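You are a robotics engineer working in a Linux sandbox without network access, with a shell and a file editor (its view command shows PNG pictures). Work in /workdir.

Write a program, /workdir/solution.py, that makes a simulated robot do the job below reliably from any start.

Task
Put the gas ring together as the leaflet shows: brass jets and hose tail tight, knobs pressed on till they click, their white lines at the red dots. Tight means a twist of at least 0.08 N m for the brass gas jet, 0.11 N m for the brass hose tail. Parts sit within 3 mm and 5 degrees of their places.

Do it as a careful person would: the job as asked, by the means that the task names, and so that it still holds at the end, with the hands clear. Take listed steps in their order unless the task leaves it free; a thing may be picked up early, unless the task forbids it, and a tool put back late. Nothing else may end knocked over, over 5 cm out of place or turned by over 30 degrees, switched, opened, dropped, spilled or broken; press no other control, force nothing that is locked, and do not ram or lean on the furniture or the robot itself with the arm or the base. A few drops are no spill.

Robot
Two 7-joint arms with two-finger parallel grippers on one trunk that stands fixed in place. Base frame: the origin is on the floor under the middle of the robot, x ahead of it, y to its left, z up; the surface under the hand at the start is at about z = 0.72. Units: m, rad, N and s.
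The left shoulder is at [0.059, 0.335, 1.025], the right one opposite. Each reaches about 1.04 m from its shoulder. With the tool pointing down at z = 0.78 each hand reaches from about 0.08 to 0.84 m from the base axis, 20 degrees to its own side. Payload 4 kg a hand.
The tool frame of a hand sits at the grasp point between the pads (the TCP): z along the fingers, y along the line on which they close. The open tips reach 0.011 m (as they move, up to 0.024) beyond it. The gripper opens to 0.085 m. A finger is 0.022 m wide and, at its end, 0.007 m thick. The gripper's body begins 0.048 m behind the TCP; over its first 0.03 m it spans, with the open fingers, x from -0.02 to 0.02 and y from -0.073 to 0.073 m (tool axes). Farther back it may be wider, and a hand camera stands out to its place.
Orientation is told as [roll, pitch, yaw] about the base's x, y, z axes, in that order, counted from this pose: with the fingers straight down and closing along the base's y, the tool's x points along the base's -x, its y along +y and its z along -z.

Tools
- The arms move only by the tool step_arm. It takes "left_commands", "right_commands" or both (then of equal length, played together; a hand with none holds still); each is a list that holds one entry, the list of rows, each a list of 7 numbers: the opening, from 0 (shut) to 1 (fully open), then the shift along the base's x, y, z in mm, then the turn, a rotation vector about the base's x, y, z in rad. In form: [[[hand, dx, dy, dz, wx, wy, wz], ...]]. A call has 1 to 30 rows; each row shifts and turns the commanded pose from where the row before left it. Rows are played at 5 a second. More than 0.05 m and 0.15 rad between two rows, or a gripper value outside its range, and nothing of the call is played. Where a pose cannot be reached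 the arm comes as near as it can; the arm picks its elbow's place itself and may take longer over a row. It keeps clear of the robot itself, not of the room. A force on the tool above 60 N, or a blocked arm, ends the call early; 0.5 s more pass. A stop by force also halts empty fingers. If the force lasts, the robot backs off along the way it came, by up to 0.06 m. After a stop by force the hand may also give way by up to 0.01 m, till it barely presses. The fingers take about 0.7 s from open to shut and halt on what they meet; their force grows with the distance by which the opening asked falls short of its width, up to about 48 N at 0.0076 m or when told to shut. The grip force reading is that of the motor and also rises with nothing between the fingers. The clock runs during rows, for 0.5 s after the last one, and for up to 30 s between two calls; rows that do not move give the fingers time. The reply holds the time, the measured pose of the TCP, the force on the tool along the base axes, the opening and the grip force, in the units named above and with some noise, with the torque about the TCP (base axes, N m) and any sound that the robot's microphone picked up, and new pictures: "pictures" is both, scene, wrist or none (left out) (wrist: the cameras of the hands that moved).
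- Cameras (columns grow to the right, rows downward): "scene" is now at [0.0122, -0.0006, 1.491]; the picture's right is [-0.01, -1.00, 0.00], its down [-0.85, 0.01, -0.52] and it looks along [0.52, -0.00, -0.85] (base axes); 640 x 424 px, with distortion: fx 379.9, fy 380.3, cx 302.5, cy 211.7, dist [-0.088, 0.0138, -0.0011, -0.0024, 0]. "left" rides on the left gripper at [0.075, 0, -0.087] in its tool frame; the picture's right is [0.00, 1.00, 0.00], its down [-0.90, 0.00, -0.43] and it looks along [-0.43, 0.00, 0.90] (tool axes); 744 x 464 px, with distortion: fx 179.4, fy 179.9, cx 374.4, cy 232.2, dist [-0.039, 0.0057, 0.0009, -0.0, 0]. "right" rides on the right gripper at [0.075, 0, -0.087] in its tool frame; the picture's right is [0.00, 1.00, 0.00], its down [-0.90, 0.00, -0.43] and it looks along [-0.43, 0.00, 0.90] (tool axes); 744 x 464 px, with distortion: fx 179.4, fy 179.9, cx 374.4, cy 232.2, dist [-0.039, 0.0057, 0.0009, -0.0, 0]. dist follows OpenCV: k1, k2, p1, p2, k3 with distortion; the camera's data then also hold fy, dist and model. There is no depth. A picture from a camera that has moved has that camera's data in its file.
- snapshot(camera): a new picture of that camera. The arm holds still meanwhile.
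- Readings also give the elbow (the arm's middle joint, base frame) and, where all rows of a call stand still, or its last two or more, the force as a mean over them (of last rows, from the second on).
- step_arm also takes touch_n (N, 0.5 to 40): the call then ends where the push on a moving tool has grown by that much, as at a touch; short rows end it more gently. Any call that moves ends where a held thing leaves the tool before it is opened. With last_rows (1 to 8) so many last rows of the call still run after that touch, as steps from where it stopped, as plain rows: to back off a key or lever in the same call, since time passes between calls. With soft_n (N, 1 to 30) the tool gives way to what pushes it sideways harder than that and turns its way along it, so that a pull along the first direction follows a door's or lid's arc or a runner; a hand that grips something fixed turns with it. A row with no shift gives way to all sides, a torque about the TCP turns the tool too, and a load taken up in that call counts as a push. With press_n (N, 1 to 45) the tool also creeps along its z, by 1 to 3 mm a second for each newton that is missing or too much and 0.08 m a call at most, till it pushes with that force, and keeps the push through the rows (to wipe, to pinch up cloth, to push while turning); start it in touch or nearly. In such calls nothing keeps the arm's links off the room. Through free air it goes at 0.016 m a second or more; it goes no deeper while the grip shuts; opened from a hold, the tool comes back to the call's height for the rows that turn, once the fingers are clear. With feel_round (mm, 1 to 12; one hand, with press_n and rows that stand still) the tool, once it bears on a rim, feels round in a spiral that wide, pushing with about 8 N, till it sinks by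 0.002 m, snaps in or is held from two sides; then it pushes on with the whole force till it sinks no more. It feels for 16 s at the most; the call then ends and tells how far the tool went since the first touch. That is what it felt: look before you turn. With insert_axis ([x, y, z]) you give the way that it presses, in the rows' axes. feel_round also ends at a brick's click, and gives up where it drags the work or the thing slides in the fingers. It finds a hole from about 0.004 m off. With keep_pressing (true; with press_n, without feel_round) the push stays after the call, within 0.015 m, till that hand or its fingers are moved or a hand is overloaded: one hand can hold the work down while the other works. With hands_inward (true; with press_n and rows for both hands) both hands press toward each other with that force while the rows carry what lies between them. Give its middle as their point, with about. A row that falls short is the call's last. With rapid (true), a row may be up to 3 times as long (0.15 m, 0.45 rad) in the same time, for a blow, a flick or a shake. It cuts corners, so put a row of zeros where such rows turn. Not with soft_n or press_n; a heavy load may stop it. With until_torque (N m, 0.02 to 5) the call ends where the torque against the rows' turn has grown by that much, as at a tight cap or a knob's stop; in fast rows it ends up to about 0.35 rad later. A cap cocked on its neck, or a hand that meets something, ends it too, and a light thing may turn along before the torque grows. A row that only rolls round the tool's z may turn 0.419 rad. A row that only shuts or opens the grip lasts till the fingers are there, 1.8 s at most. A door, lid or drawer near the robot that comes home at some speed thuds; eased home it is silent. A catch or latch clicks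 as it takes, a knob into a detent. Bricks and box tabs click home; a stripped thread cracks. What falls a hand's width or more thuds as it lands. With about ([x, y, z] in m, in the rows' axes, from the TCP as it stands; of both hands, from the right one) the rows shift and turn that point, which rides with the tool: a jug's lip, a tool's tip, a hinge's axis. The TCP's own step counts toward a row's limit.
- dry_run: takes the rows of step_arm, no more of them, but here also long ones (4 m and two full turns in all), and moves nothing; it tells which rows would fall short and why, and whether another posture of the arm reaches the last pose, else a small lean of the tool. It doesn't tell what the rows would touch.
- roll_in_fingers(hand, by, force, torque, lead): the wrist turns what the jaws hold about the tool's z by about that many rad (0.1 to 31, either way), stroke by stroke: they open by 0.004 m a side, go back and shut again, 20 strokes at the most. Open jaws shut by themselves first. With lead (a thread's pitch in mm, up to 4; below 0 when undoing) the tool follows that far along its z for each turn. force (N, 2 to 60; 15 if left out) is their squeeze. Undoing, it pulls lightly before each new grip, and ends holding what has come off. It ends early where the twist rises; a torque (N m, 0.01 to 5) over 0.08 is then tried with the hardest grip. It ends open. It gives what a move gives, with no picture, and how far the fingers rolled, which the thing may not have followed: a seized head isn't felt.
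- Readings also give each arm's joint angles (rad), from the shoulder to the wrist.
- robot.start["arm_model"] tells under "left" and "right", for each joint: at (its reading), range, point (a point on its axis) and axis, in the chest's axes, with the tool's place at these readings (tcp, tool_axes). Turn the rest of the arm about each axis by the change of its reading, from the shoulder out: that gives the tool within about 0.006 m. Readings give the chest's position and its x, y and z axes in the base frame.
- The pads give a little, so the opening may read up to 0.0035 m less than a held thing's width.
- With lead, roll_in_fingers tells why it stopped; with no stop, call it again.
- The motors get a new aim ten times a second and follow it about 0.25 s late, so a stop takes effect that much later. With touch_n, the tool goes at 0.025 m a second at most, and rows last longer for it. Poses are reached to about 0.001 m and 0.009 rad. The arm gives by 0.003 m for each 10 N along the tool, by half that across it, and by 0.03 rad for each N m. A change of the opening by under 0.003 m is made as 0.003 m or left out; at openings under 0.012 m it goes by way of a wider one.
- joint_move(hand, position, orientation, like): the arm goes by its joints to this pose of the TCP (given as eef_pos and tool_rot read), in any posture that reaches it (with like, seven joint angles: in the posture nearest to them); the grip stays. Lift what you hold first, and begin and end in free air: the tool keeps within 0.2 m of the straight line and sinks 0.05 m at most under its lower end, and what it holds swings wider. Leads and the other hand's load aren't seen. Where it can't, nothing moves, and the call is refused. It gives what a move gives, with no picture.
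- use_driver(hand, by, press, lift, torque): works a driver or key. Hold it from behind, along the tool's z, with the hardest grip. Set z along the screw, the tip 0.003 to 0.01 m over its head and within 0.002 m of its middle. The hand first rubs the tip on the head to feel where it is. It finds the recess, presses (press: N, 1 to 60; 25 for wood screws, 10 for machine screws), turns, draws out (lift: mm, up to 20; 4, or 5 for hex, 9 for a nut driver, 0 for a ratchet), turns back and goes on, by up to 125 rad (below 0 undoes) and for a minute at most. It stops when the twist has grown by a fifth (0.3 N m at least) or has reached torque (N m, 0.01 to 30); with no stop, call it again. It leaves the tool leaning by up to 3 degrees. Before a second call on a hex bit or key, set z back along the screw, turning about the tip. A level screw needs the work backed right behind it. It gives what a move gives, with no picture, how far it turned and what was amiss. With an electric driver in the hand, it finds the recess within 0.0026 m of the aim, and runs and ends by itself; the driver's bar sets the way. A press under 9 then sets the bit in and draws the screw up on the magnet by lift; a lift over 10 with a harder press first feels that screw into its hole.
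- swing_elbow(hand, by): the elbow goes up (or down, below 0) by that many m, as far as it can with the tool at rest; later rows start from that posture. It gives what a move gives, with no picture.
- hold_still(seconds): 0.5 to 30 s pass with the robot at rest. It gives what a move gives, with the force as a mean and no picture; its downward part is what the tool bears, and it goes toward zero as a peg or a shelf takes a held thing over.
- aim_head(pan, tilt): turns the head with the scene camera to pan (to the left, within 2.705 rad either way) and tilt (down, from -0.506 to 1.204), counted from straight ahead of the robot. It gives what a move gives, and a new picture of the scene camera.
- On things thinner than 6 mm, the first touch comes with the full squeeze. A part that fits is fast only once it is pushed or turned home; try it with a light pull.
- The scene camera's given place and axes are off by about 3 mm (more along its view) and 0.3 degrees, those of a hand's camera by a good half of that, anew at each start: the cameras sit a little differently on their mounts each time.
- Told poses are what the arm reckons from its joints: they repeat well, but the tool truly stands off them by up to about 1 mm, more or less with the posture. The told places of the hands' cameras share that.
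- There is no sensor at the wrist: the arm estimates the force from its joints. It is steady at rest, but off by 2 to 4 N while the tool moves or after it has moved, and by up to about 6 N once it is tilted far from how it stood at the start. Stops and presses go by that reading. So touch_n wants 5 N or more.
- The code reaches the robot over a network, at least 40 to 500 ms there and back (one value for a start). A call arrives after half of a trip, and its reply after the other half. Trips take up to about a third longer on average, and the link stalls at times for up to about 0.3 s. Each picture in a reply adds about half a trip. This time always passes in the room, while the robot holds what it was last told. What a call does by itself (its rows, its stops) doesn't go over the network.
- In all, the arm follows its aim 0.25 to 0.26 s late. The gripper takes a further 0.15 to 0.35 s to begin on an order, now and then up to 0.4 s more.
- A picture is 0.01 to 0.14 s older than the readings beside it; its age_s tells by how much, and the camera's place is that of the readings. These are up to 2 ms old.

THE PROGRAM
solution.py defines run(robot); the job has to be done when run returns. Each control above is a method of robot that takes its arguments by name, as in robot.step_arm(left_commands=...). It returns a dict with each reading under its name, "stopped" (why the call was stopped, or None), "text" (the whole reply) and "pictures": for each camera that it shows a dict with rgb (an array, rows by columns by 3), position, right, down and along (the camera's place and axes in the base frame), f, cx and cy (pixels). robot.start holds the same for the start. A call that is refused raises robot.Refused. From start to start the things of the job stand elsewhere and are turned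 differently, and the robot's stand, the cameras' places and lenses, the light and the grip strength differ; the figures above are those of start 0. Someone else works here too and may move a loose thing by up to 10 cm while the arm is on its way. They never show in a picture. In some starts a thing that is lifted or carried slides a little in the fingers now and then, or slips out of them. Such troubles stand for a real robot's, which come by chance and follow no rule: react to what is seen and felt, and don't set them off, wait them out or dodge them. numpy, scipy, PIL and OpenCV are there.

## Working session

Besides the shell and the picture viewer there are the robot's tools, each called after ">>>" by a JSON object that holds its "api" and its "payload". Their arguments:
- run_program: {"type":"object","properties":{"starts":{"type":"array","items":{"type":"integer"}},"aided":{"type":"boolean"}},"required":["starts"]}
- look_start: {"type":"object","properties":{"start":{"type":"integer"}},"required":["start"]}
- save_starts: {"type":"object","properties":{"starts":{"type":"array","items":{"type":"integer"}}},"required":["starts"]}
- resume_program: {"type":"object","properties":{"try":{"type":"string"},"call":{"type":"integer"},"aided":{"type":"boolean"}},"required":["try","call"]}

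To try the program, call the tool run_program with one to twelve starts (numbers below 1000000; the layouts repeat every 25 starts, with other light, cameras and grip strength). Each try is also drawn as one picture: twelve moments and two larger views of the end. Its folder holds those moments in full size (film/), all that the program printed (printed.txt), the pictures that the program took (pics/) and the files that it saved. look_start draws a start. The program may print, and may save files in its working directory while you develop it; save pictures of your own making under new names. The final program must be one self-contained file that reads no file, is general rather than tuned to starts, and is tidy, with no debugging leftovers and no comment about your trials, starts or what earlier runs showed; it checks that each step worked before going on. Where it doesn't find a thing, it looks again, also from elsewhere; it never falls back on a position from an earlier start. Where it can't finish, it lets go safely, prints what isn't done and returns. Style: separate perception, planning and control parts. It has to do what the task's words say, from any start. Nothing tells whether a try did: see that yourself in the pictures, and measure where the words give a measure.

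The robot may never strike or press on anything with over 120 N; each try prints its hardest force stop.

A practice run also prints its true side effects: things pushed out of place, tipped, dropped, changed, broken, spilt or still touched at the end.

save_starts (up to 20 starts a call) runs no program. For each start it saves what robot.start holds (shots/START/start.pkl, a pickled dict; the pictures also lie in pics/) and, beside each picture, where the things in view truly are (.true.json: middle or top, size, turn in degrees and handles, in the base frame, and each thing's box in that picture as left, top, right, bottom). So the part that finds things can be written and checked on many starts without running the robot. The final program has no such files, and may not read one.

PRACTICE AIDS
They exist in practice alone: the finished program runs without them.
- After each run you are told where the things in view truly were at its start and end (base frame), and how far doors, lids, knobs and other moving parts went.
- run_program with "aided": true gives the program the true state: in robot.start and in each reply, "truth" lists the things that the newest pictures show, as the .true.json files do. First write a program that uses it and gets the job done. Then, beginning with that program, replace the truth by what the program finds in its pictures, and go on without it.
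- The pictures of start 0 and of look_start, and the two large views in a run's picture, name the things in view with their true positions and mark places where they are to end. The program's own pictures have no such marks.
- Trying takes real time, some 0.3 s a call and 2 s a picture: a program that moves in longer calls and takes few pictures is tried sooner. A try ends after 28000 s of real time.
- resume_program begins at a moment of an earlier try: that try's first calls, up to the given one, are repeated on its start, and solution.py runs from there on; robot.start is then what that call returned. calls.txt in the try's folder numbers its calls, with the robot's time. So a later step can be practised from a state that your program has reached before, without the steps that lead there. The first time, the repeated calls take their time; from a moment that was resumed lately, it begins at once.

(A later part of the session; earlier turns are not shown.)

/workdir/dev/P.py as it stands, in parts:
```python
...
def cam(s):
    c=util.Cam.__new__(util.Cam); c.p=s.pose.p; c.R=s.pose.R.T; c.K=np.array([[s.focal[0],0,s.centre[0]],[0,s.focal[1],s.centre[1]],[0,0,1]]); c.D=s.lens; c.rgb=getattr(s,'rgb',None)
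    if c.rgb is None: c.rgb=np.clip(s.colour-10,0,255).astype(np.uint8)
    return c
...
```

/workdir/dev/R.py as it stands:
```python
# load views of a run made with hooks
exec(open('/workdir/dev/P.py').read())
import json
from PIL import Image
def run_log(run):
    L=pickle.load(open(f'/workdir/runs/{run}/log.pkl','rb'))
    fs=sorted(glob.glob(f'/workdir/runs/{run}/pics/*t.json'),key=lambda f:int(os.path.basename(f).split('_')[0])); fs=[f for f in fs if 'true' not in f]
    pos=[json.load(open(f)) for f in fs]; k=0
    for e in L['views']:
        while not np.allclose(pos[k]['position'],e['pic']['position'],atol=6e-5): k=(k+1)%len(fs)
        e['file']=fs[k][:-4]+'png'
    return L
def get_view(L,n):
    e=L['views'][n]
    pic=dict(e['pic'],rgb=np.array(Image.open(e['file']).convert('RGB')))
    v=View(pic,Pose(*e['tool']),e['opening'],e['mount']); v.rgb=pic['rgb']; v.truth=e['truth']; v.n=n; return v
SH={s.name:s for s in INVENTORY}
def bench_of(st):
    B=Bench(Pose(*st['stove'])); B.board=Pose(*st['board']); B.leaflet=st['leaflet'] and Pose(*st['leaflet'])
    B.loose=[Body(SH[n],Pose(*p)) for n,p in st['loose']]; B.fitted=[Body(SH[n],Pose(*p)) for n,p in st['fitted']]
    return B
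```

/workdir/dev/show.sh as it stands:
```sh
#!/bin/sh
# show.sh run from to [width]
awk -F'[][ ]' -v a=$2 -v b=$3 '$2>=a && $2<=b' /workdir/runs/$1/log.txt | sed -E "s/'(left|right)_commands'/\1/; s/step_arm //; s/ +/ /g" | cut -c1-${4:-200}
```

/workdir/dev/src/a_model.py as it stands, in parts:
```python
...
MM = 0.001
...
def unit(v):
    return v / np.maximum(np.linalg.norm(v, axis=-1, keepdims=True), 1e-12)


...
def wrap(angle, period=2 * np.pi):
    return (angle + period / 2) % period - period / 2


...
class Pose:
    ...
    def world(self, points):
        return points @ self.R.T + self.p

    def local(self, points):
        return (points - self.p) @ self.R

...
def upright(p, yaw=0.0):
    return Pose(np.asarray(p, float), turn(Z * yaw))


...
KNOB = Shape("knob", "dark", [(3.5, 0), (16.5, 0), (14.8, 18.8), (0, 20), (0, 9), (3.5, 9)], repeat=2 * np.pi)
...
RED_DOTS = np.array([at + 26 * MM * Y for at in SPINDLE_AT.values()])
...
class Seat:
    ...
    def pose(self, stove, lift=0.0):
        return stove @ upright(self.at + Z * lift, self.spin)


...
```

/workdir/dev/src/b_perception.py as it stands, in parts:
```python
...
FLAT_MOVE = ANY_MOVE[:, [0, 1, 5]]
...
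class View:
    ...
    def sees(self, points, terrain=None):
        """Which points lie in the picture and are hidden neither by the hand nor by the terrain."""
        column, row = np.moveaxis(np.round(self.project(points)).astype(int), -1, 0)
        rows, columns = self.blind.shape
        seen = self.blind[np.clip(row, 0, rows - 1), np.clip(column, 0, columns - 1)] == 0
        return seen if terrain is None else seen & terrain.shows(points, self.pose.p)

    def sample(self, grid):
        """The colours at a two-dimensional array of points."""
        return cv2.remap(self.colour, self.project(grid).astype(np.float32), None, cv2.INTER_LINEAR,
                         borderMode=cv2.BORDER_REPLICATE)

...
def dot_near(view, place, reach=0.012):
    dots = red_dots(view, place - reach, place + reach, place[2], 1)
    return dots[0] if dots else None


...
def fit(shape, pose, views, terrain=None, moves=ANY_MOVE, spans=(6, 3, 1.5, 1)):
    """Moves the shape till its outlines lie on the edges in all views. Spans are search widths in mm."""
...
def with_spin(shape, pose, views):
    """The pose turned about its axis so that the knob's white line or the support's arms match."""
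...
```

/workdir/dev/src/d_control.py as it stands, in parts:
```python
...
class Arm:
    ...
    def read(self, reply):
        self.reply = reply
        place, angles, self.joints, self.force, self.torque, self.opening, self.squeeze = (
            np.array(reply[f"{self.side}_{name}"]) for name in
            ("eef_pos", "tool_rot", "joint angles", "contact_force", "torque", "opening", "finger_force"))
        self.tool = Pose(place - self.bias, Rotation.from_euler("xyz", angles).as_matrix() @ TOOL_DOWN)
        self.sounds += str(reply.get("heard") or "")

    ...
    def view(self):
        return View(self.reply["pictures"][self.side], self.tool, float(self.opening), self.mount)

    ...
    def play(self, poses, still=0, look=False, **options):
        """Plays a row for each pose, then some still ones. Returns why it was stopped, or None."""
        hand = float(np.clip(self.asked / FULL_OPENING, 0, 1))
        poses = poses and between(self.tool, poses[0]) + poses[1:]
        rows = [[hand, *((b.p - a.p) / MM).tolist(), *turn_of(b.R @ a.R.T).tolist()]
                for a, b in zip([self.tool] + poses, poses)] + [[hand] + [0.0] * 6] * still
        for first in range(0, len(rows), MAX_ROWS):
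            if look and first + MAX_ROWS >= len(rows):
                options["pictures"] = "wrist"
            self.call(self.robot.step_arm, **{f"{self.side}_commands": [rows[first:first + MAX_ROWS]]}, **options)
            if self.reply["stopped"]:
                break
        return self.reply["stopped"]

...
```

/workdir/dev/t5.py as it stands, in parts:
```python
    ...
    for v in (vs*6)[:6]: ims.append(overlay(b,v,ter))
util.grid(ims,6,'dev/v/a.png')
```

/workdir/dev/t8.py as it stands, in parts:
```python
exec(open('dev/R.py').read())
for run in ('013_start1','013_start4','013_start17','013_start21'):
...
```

```bash
cd /workdir; for r in 014_start26 014_start27 014_start44 014_start42 014_start41 013_start1 013_start4; do echo == $r; awk '/===== left knob/{f=1} /===== left drip/{f=0} f' runs/$r/log.txt | grep -E "confirm|inspect|plan|'(left|right)_commands': 1\}|press_n" | sed -E "s/step_arm //; s/_commands//; s/ F \[.*\] o / o /; s/ q \[.*//; s/ +/ /g; s/TRUE err \[[^]]*\]/TRUE/; s/ z \[[^]]*\]//; s/moved.*//" | cut -c1-130; done
```

```text
== 014_start26
[277 608] plan knob ('left', 0, 0, 'seat')
[279 616] confirm view 56 knob [531.6 209.1 741. ] tilt 0 yaw -149 score 0.53 TRUE tilt 0 yaw 33.0 spinerr -2 
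[282 622] {'left': 1} [531.2 209.1 758.4] [0.0, 0.0, -2.334] o 0.0325 42.2
[288 633] {'left': 1} [617.7 92.2 804.8] [-0.002, 0.002, 1.831] o 0.042 0.1
[291 638] inspect True [57, 58] knob [616.9 91.7 787. ] tilt 0 yaw 91 score 0.56 TRUE tilt 0 yaw -88.0 spinerr -1
[295 645] {'left': 8, 'press_n': 25} [617.2 91.4 819. ] [-0.002, 0.004, 1.832] o 0.0 32.1
[296 646] {'left': 1} [617.2 91.4 819. ] [-0.002, 0.004, 1.832] o 0.0 31.8
[299 651] plan knob ('right', 0, 0, 'seat')
[301 657] confirm view 61 knob [ 542.5 -132.6 741. ] tilt 0 yaw 64 score 0.48 TRUE tilt 0 yaw -120.0 spinerr 4 
[304 663] {'right': 1} [ 542.7 -130.9 757.5] [0.0, -0.003, -2.805] o 0.0328 41.6
[310 674] {'right': 1} [617.9 -4.6 803.7] [0.0, -0.003, -2.358] o 0.0423 0.1
[313 679] inspect True [62, 63] knob [617.3 -5.8 787. ] tilt 0 yaw 86 score 0.48 TRUE tilt 0 yaw -94.0 spinerr 0
[319 689] {'right': 8, 'press_n': 25} [617.4 -4.1 819.1] [0.004, 0.0, -2.356] o 0.0 31.9
[320 690] {'right': 1} [617.4 -4. 819.1] [0.004, 0.0, -2.356] o 0.0 32.0
== 014_start27
[245 634] plan knob ('left', 0, 0, 'seat')
[247 642] confirm view 47 knob [520.5 189.9 740.4] tilt 0 yaw 154 score 0.51 TRUE tilt 0 yaw -25.0 spinerr -1 
[250 649] {'left': 1} [520.5 189.2 757.2] [-0.003, 0.002, -3.072] o 0.0326 51.0
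[256 661] {'left': 1} [618.4 91.1 803.2] [-0.005, 0.001, 2.094] o 0.0415 0.1
[259 668] inspect True [48, 49] knob [618.4 91. 786.4] tilt 0 yaw 91 score 0.56 TRUE tilt 0 yaw -89.0 spinerr -0
[265 680] {'left': 8, 'press_n': 25} [618.9 90.3 819.5] [-0.004, 0.0, 2.1] o 0.0 41.0
[266 682] {'left': 8, 'press_n': 35} [618.5 90.5 818.8] [-0.005, 0.0, 2.1] o 0.0 41.0
[267 683] {'left': 1} [618.5 90.5 818.8] [-0.005, 0.0, 2.1] o 0.0 40.8
[270 689] plan knob ('right', 0, 0, 'seat')
[272 696] confirm view 52 knob [ 530.3 -159.5 740.4] tilt 0 yaw 72 score 0.50 TRUE tilt 0 yaw -109.0 spinerr 1 
[275 703] {'right': 1} [ 530.5 -159.3 756.5] [-0.003, 0.0, -2.929] o 0.0326 50.5
[281 716] {'right': 1} [618.4 -5.6 802.8] [0.0, -0.002, -2.62] o 0.0415 0.1
[284 723] inspect True [53, 54] knob [618. -5.7 786.4] tilt 0 yaw 89 score 0.54 TRUE tilt 0 yaw -91.0 spinerr 0
[288 731] {'right': 8, 'press_n': 25} [618.7 -6.6 818.7] [0.004, 0.009, -2.616] o 0.0 41.2
[289 732] {'right': 1} [618.7 -6.5 818.7] [0.004, 0.009, -2.614] o 0.0 40.6
== 014_start44
[280 653] plan knob ('left', 0, 0, 'seat')
[282 660] confirm view 59 knob [515.7 155. 740. ] tilt 0 yaw 87 score 0.59 TRUE tilt 0 yaw -95.0 spinerr 2 
[285 666] {'left': 1} [515.2 155.2 757.4] [0.004, 0.002, 2.829] o 0.0324 41.0
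[289 674] {'left': 1} [618.7 92.1 803.3] [0.004, 0.002, 2.88] o 0.0421 0.1
[292 679] inspect True [60, 61] knob [618.3 92.2 786. ] tilt 0 yaw 88 score 0.62 TRUE tilt 0 yaw -93.0 spinerr 1
[298 690] {'left': 8, 'press_n': 25} [619. 91.6 819.6] [0.0, 0.0, 2.878] o 0.0 31.0
[299 692] {'left': 8, 'press_n': 35} [618.5 91.8 818.5] [0.0, 0.0, 2.878] o 0.0 30.5
[300 693] {'left': 1} [618.6 91.8 818.5] [0.0, 0.0, 2.878] o 0.0 31.0
[303 698] plan knob ('right', 0, 0, 'seat')
[305 706] confirm view 64 knob [ 550. -160.1 740. ] tilt 0 yaw 144 score 0.51 TRUE tilt 0 yaw -35.0 spinerr -1 
[308 712] {'right': 1} [ 550.3 -160.6 757.1] [-0.002, -0.002, -2.198] o 0.0327 41.0
[314 722] {'right': 1} [618.1 -4.2 803.4] [0.0, 0.0, 3.138] o 0.0421 0.1
[317 728] inspect True [65, 66] knob [618.4 -4.6 786. ] tilt 0 yaw 90 score 0.59 TRUE tilt 0 yaw -90.0 spinerr 0
[321 735] {'right': 8, 'press_n': 25} [619.5 -4.1 820. ] [0.0, 0.005, 3.138] o 0.0 31.4
[322 738] {'right': 8, 'press_n': 35} [619.2 -4.5 818.5] [0.0, 0.005, 3.138] o 0.0 30.8
[323 738] {'right': 1} [619.2 -4.4 818.5] [0.0, 0.005, 3.138] o 0.0 31.1
== 014_start42
[352 853] plan knob ('left', 0, 0, 'seat')
[354 861] confirm view 84 knob [525.6 197. 739.9] tilt 0 yaw 20 score 0.49 TRUE tilt 0 yaw -162.0 spinerr 2 
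[357 867] {'left': 1} [525.3 196.9 756.9] [0.002, -0.002, 2.18] o 0.0323 41.1
[361 876] {'left': 1} [618.6 92.3 803.2] [0.005, -0.005, -2.874] o 0.042 0.1
[364 881] inspect True [85, 86] knob [618.8 92. 785.9] tilt 0 yaw 89 score 0.54 TRUE tilt 0 yaw -91.0 spinerr -0
[370 892] {'left': 8, 'press_n': 25} [618.9 92.2 819. ] [0.003, 0.002, -2.876] o 0.0 30.8
[371 893] {'left': 1} [619. 92.2 819. ] [0.003, 0.002, -2.876] o 0.0 31.4
[377 907] inspect True [89, 90] knob [ 502.8 -109.8 736.2] tilt 27 yaw -20 score 0.60 TRUE tilt 28 yaw 161.0 spinerr -1
[377 907] plan knob ('right', 15, 19, 'seat')
[378 911] confirm view 91 knob [ 502.8 -109.6 736.2] tilt 28 yaw -20 score 0.60 TRUE tilt 28 yaw 161.0 spinerr -1 
[381 917] {'right': 1} [ 500. -106.7 754.3] [0.226, 0.091, -2.735] o 0.0328 41.3
[387 930] {'right': 1} [614. 0.1 803.7] [0.0, -0.337, -0.786] o 0.0424 0.1
[390 936] inspect True [92, 93] knob [619.3 -4.2 785.9] tilt 0 yaw 91 score 0.50 TRUE tilt 0 yaw -87.0 spinerr -2
[394 944] {'right': 8, 'press_n': 25} [618.3 -4.2 819.4] [0.004, -0.003, -0.787] o 0.0 30.9
[395 945] {'right': 1} [618.4 -4.2 819.4] [0.004, -0.003, -0.787] o 0.0 31.2
== 014_start41
[261 572] plan knob ('left', 0, 0, 'seat')
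[263 579] confirm view 52 knob [543. 210.9 740.8] tilt 0 yaw 106 score 0.49 TRUE tilt 0 yaw -75.0 spinerr 1 
[266 584] {'left': 1} [543.1 210.7 758.6] [-0.004, -0.002, 2.899] o 0.0326 44.0
[272 594] {'left': 1} [619. 91.2 804.9] [0.0, -0.005, 2.614] o 0.0416 0.0
[275 598] inspect True [53, 54] knob [618.5 91.5 786.8] tilt 0 yaw 89 score 0.60 TRUE tilt 0 yaw -91.0 spinerr -0
[280 607] {'left': 8, 'press_n': 25} [619.7 91.1 819.9] [-0.004, 0.005, 2.615] o 0.0 33.6
[281 609] {'left': 8, 'press_n': 35} [619.3 91.4 818.9] [-0.005, 0.004, 2.615] o 0.0 33.9
[282 610] {'left': 1} [619.4 91.4 818.9] [-0.005, 0.004, 2.615] o 0.0 33.7
[293 627] {'left': 1} [593.2 144.9 912.5] [0.002, 0.0, 2.617] o 0.008 0.0
== 013_start1
[251 613] plan knob ('left', 0, 0, 'seat')
[253 622] confirm view 55 knob [532.4 209.6 740.3] tilt 0 yaw -148 score 0.52 TRUE tilt 0 spinerr -1 
[256 627] {'left': 1} [532.9 208.7 757.4] [0.002, 0.002, -2.328] o 0.0323 48.5
[262 639] {'left': 1} [618.4 92.3 803.4] [0.003, 0.004, 1.833] o 0.0422 0.1
[265 644] inspect True [56, 57] knob [618.3 92. 786.3] tilt 0 yaw 91 score 0.56 TRUE tilt 0 spinerr -1
[269 651] {'left': 8, 'press_n': 25} [618.2 91.4 819.2] [-0.003, 0.0, 1.831] o 0.0 39.0
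[270 652] {'left': 1} [618.3 91.4 819.2] [-0.003, 0.0, 1.831] o 0.0 38.8
[273 656] inspect True [58, 59] knob [618.2 91.5 786.3] tilt 0 yaw 91 score 0.53 TRUE tilt 0 spinerr -1
[273 656] plan knob ('right', 0, 0, 'seat')
[275 662] confirm view 60 knob [ 543.3 -131.5 740.3] tilt 0 yaw 61 score 0.51 TRUE tilt 0 spinerr 1 
[278 668] {'right': 1} [ 542.9 -132.5 757. ] [0.0, 0.005, -2.862] o 0.0326 48.4
[284 678] {'right': 1} [618.3 -5.7 803.1] [-0.004, 0.004, -2.356] o 0.0422 0.1
[290 688] inspect True [61, 62] knob [618.3 -4.9 786.3] tilt 0 yaw 89 score 0.51 TRUE tilt 0 spinerr -0
[294 696] {'right': 8, 'press_n': 25} [618.7 -5.4 819.6] [0.007, 0.007, -2.358] o 0.0 38.7
[295 698] {'right': 8, 'press_n': 35} [618.2 -6. 818.7] [0.007, 0.004, -2.358] o 0.0 39.3
[296 698] {'right': 1} [618.3 -6. 818.7] [0.007, 0.004, -2.358] o 0.0 38.6
[302 710] inspect True [66, 67] knob [618. -5. 784.8] tilt 2 yaw 89 score 0.48 TRUE tilt 0 spinerr 0
== 013_start4
[244 647] inspect True [55, 56] knob [500.4 30.2 735.3] tilt 25 yaw -88 score 0.61 TRUE tilt 26 spinerr -2
[244 647] plan knob ('right', 17, 10, 'seat')
[246 658] confirm view 57 knob [500.5 30.4 735.4] tilt 27 yaw -87 score 0.58 TRUE tilt 26 spinerr -1 
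[249 664] {'right': 1} [494.7 31.4 754.1] [-0.22, -0.243, 0.595] o 0.0328 37.2
[255 683] {'right': 2, 'press_n': 8, 'feel_round': 3, 'insert_axis': [0, 0, -1]} [614.3 -11.1 805.1] [0.0, 0.196, -2.622] o 0.0328
[256 684] {'right': 1} [614. -11.3 804.8] [0.0, 0.196, -2.622] o 0.042 0.1
[262 698] inspect True [58, 59] knob [618.5 -8.5 785.5] tilt 0 yaw 92 score 0.56 TRUE tilt 0 spinerr -0
[266 706] {'right': 8, 'press_n': 25} [619.4 -8.4 820. ] [-0.002, 0.003, -2.618] o 0.0 26.6
[267 708] {'right': 8, 'press_n': 35} [619.5 -8.4 819.8] [-0.002, 0.005, -2.618] o 0.0 27.3
[268 710] {'right': 8, 'press_n': 45} [619.1 -8.8 819. ] [-0.002, 0.004, -2.62] o 0.0 27.2
[269 711] {'right': 1} [619.1 -8.7 819. ] [-0.002, 0.004, -2.618] o 0.0 27.0
[275 724] inspect True [63, 64] knob [618.7 -8. 785.5] tilt 0 yaw 91 score 0.53 TRUE tilt 0 spinerr -1
[275 724] plan knob ('right', 0, 0, 'seat')
[276 727] confirm view 68 knob [ 547.8 -237.4 739.5] tilt 0 yaw -78 score 0.51 TRUE tilt 0 spinerr -3 
[279 734] {'right': 1} [ 547.9 -238.2 757.5] [-0.003, -0.002, 2.829] o 0.0328 37.0
[285 747] {'right': 1} [ 618.7 -105.1 803.8] [-0.002, 0.004, -0.52] o 0.042 0.1
[311 810] inspect True [69, 70] knob [ 619. -104.6 785.5] tilt 0 yaw 92 score 0.56 TRUE tilt 0 spinerr -1
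[317 821] {'right': 8, 'press_n': 25} [ 619.5 -105.3 819. ] [0.005, 0.0, -1.834] o 0.0 26.8
[318 822] {'right': 1} [ 619.6 -105.2 819. ] [0.005, 0.0, -1.834] o 0.0 26.4
[321 828] inspect True [84, 85] knob [ 618.8 -104.7 785.5] tilt 0 yaw 93 score 0.57 TRUE tilt 0 spinerr 0
```

```bash
cd /workdir; dev/show.sh 014_start41 274 295 200 | sed -E 's/ q \[.*//'; cat > dev/t9.py <<'EOF'
exec(open('dev/R.py').read())
L=run_log('014_start41'); B=bench_of(L['states'][-1]); ims=[]
for n,e in enumerate(L['views']):
    if 283<e['call']<289:
        v=get_view(L,n)
        for p in B.stove.world(RED_DOTS):
            im,pr=util.view(cam(v),p,.03,220,gam=1); d=dot_near(v,p,.02); cv2.putText(im,f"{n} {None if d is None else ((d-p)*1000)[:2].round(1)}",(2,12),0,.42,(255,0,0)); ims.append(im)
Image.fromarray(np.vstack([np.hstack(ims[0::2]),np.hstack(ims[1::2])])).save('dev/v/a.png')
EOF
python dev/t9.py
```

```text
[274 596] {left: 6, 'pictures': 'wrist'} [544.8 53.5 836.8] [0.005, 0.002, 2.614] F [0.1, -0.1, -0.3] T [0.22, -0.01, 0.06] o 0.0416 0.1
[275 598] {left: 8, 'pictures': 'wrist'} [615.6 175. 837.2] [-0.003, -0.004, 2.622] F [-0.9, 0.6, -1.0] T [-0.08, 0.01, 0.01] o 0.0416 0.0
[275 598] dots True [[array([ 0.5, -0.2])], [array([ 0.3, -0.3]), array([ 0.4, -0.2])]]
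[275 598] inspect True [53, 54] knob [618.5 91.5 786.8] tilt 0 yaw 89 score 0.60 TRUE err [0.5 0.5 0.8] tilt 0 yaw -91.0 z [0.776, 0.796] spinerr -0
[275 598] sits_on left knob True [-0.1 0. 0. ]
[276 600] {left: 4} [618.1 91.6 850.5] [-0.002, 0.0, 2.614] F [0.7, 2.5, 0.1] T [-0.28, 0.04, 0.03] o 0.0 32.2
[277 602] {left: 3, 'touch_n': 9} [617.9 91.6 824.5] [-0.002, -0.002, 2.614] F [-0.2, -0.4, -1.2] T [0.14, 0.05, 0.22] o 0.0 31.8
[278 604] {left: 4, 'touch_n': 5} [618.9 91.6 820.2] [0.005, 0.005, 2.623] F [0.5, 2.1, 0.3] T [-0.28, -0.02, 0.12] o 0.0 31.9
[279 604] {left: 2, 'touch_n': 5} [619.2 91.3 820.1] [-0.002, 0.002, 2.615] F [-0.8, 1.8, 3.7] T [-0.13, -0.07, 0.14] o 0.0 33.8
[280 607] {left: 8, 'press_n': 25} [619.7 91.1 819.9] [-0.004, 0.005, 2.615] F [-7.6, 4.7, 25.5] T [-0.03, 0.18, 0.14] o 0.0 33.6
[281 609] HEARD snap
[281 609] {left: 8, 'press_n': 35} [619.3 91.4 818.9] [-0.005, 0.004, 2.615] F [-11.0, 7.6, 34.3] T [0.02, 0.25, 0.1] o 0.0 33.9
[281 609] press True
[282 610] {left: 1} [619.4 91.4 818.9] [-0.005, 0.004, 2.615] F [-10.9, 7.5, 34.2] T [0.01, 0.26, 0.11] o 0.0 33.7
[283 610] {left: 2} [617.6 91.1 855.5] [-0.002, 0.002, 2.615] F [-0.8, 2.1, -0.9] T [-0.1, -0.26, 0.12] o 0.0 31.3
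[284 612] {left: 6, 'pictures': 'wrist'} [554.2 175.7 833. ] [-0.002, 0.0, 2.615] F [-0.7, 0.3, -0.3] T [-0.11, -0.22, 0.03] o 0.0 32.0
[285 614] {left: 5, 'pictures': 'wrist'} [553.3 78.1 832.2] [-0.002, 0.0, 2.615] F [-0.2, 0.4, -0.7] T [0.05, -0.11, -0.02] o 0.0 31.5
[285 614] measure_stove None
[286 616] {left: 6, 'pictures': 'wrist'} [593. 144.5 913.1] [0.002, -0.003, 2.614] F [-0.1, 1.4, -1.9] T [-0.09, 0.02, 0.06] o 0.0 31.5
[287 617] {left: 5, 'pictures': 'wrist'} [554.1 175. 832.9] [0.002, -0.003, 2.614] F [0.7, 0.6, -1.7] T [-0.13, -0.06, -0.05] o 0.0 32.1
[288 619] {left: 5, 'pictures': 'wrist'} [553.9 78.9 832.3] [-0.004, 0.003, 2.617] F [0.4, 1.3, -1.4] T [-0.1, 0.07, 0.09] o 0.0 31.8
[288 619] measure_stove None
[289 621] {left: 6, 'pictures': 'wrist'} [593.1 144.1 913.7] [0.002, 0.0, 2.617] F [0.4, 0.2, -1.2] T [-0.03, 0.19, 0.08] o 0.0 31.2
[290 622] {left: 5, 'pictures': 'wrist'} [554.4 174.8 831.7] [0.002, 0.0, 2.615] F [0.3, 1.3, -0.9] T [-0.08, -0.03, -0.04] o 0.0 32.4
[291 624] {left: 5, 'pictures': 'wrist'} [554.5 78. 833.4] [0.002, 0.0, 2.615] F [1.1, 0.9, -1.2] T [-0.07, 0.07, 0.09] o 0.0 31.8
[291 624] measure_stove None
[292 626] {left: 6, 'pictures': 'wrist'} [593.3 145. 912.8] [0.002, 0.0, 2.617] F [-0.7, 0.7, -1.0] T [-0.03, -0.13, 0.0] o 0.0 31.2
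[292 626] EXC in fit_part Unfinished("the stove's red dots can't be made out")
[293 627] {left: 1} [593.2 144.9 912.5] [0.002, 0.0, 2.617] F [-0.7, 0.6, -1.0] T [-0.01, -0.13, 0.0] o 0.008 0.0
[294 628] {left: 2} [593.5 145.4 972.6] [0.002, 0.0, 2.617] F [1.6, 0.9, -1.5] T [-0.24, 0.03, -0.01] o 0.008 0.1
[295 631] {left: 8} [400.2 360.1 979.8] [-0.007, 0.002, 1.746] F [-0.8, 0.9, -1.3] T [-0.06, -0.26, 0.2] o 0.008 0.0
[295 631] end; cpu 32 rss 432
```

View /workdir/dev/v/a.png

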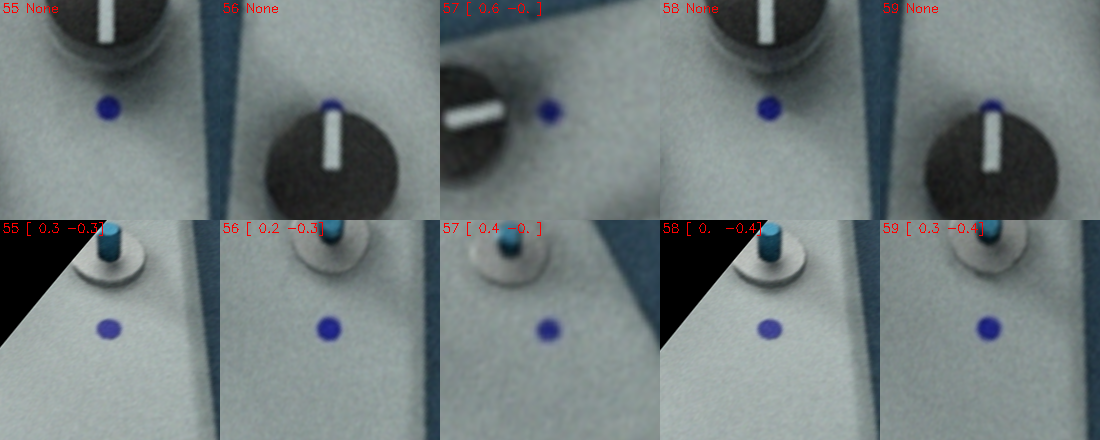

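```bash
cd /workdir; cat > dev/t10.py <<'EOF'
exec(open('dev/R.py').read())
def line_turn(pose,view,z0,slope,lo=0.004,hi=0.012):
    along,across=np.meshgrid(np.linspace(lo,hi,12),np.linspace(-3.5*MM,3.5*MM,29),indexing='ij')
    grid=pose.world(np.dstack([along,across,z0-slope*along]))
    if not view.sees(grid).all(): return None
    b=view.sample(grid).mean(2); w=np.clip(b-(b.max(1,keepdims=True)*.35+np.percentile(b,20,axis=1,keepdims=True)*.65),0,None)
    mid=(w*across).sum(1)/w.sum(1)
    return np.polyfit(along[:,0],mid,1)[0]
data=[]
for run in ('014_start26','014_start27','014_start42','014_start44','014_start41'):
    L=run_log(run); B=bench_of(L['states'][0])
    for n,e in enumerate(L['views']):
        if n<14: continue
        for t in e['truth'] or []:
            if 'knob' in t['name'] and 'size' in t and t['tilt']==0:
                c=np.array(t['centre']); d=np.linalg.norm(c-e['pic']['position'])
                if d<.19:
                    v=get_view(L,n); pose=upright(c-KNOB.middle,np.radians(t['yaw']+180))
                    if not v.sees(pose.world(KNOB.sparse)).all(): continue
                    b=fit(KNOB,pose,[v],None,FLAT_MOVE,spans=(2,1,1)); pose=upright(b.pose.p,np.radians(t['yaw']+180))
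                    ray=unit(pose.local(v.pose.p)-Z*.02)
                    if ray[2]<.6: continue
                    r=[line_turn(pose,v,.0203,s) for s in (0,.04,.08)]
                    if r[0] is not None: data.append([d*1000,*np.degrees(r),ray[1]/ray[2],np.degrees(wrap(with_spin(KNOB,pose,[v]).yaw-pose.yaw))])
D=np.array(data); print(len(D)); print('std',D[:,[1,2,3,5]].std(0),'mean',D[:,[1,2,3,5]].mean(0)); print('slope fit',np.polyfit(D[:,4],np.radians(D[:,1]),1))
for lo,hi in ((0,150),(150,170),(170,190)):
    k=(D[:,0]>lo)&(D[:,0]<=hi); print(lo,hi,k.sum(),D[k][:,[1,2,3,5]].std(0),np.abs(D[k][:,[1,2,3,5]]).max(0))
EOF
python dev/t10.py
```

```text
103
std [0.55 0.91 1.48 1.24] mean [ 0.14  0.51  0.88 -0.06]
slope fit [-0.01  0.  ]
0 150 36 [0.41 0.48 0.59 0.84] [1.41 1.52 1.53 3.  ]
150 170 28 [0.6  1.1  1.74 1.39] [1.38 2.22 3.45 3.  ]
170 190 39 [0.61 0.91 1.4  1.37] [2.06 3.11 4.33 2.  ]
```

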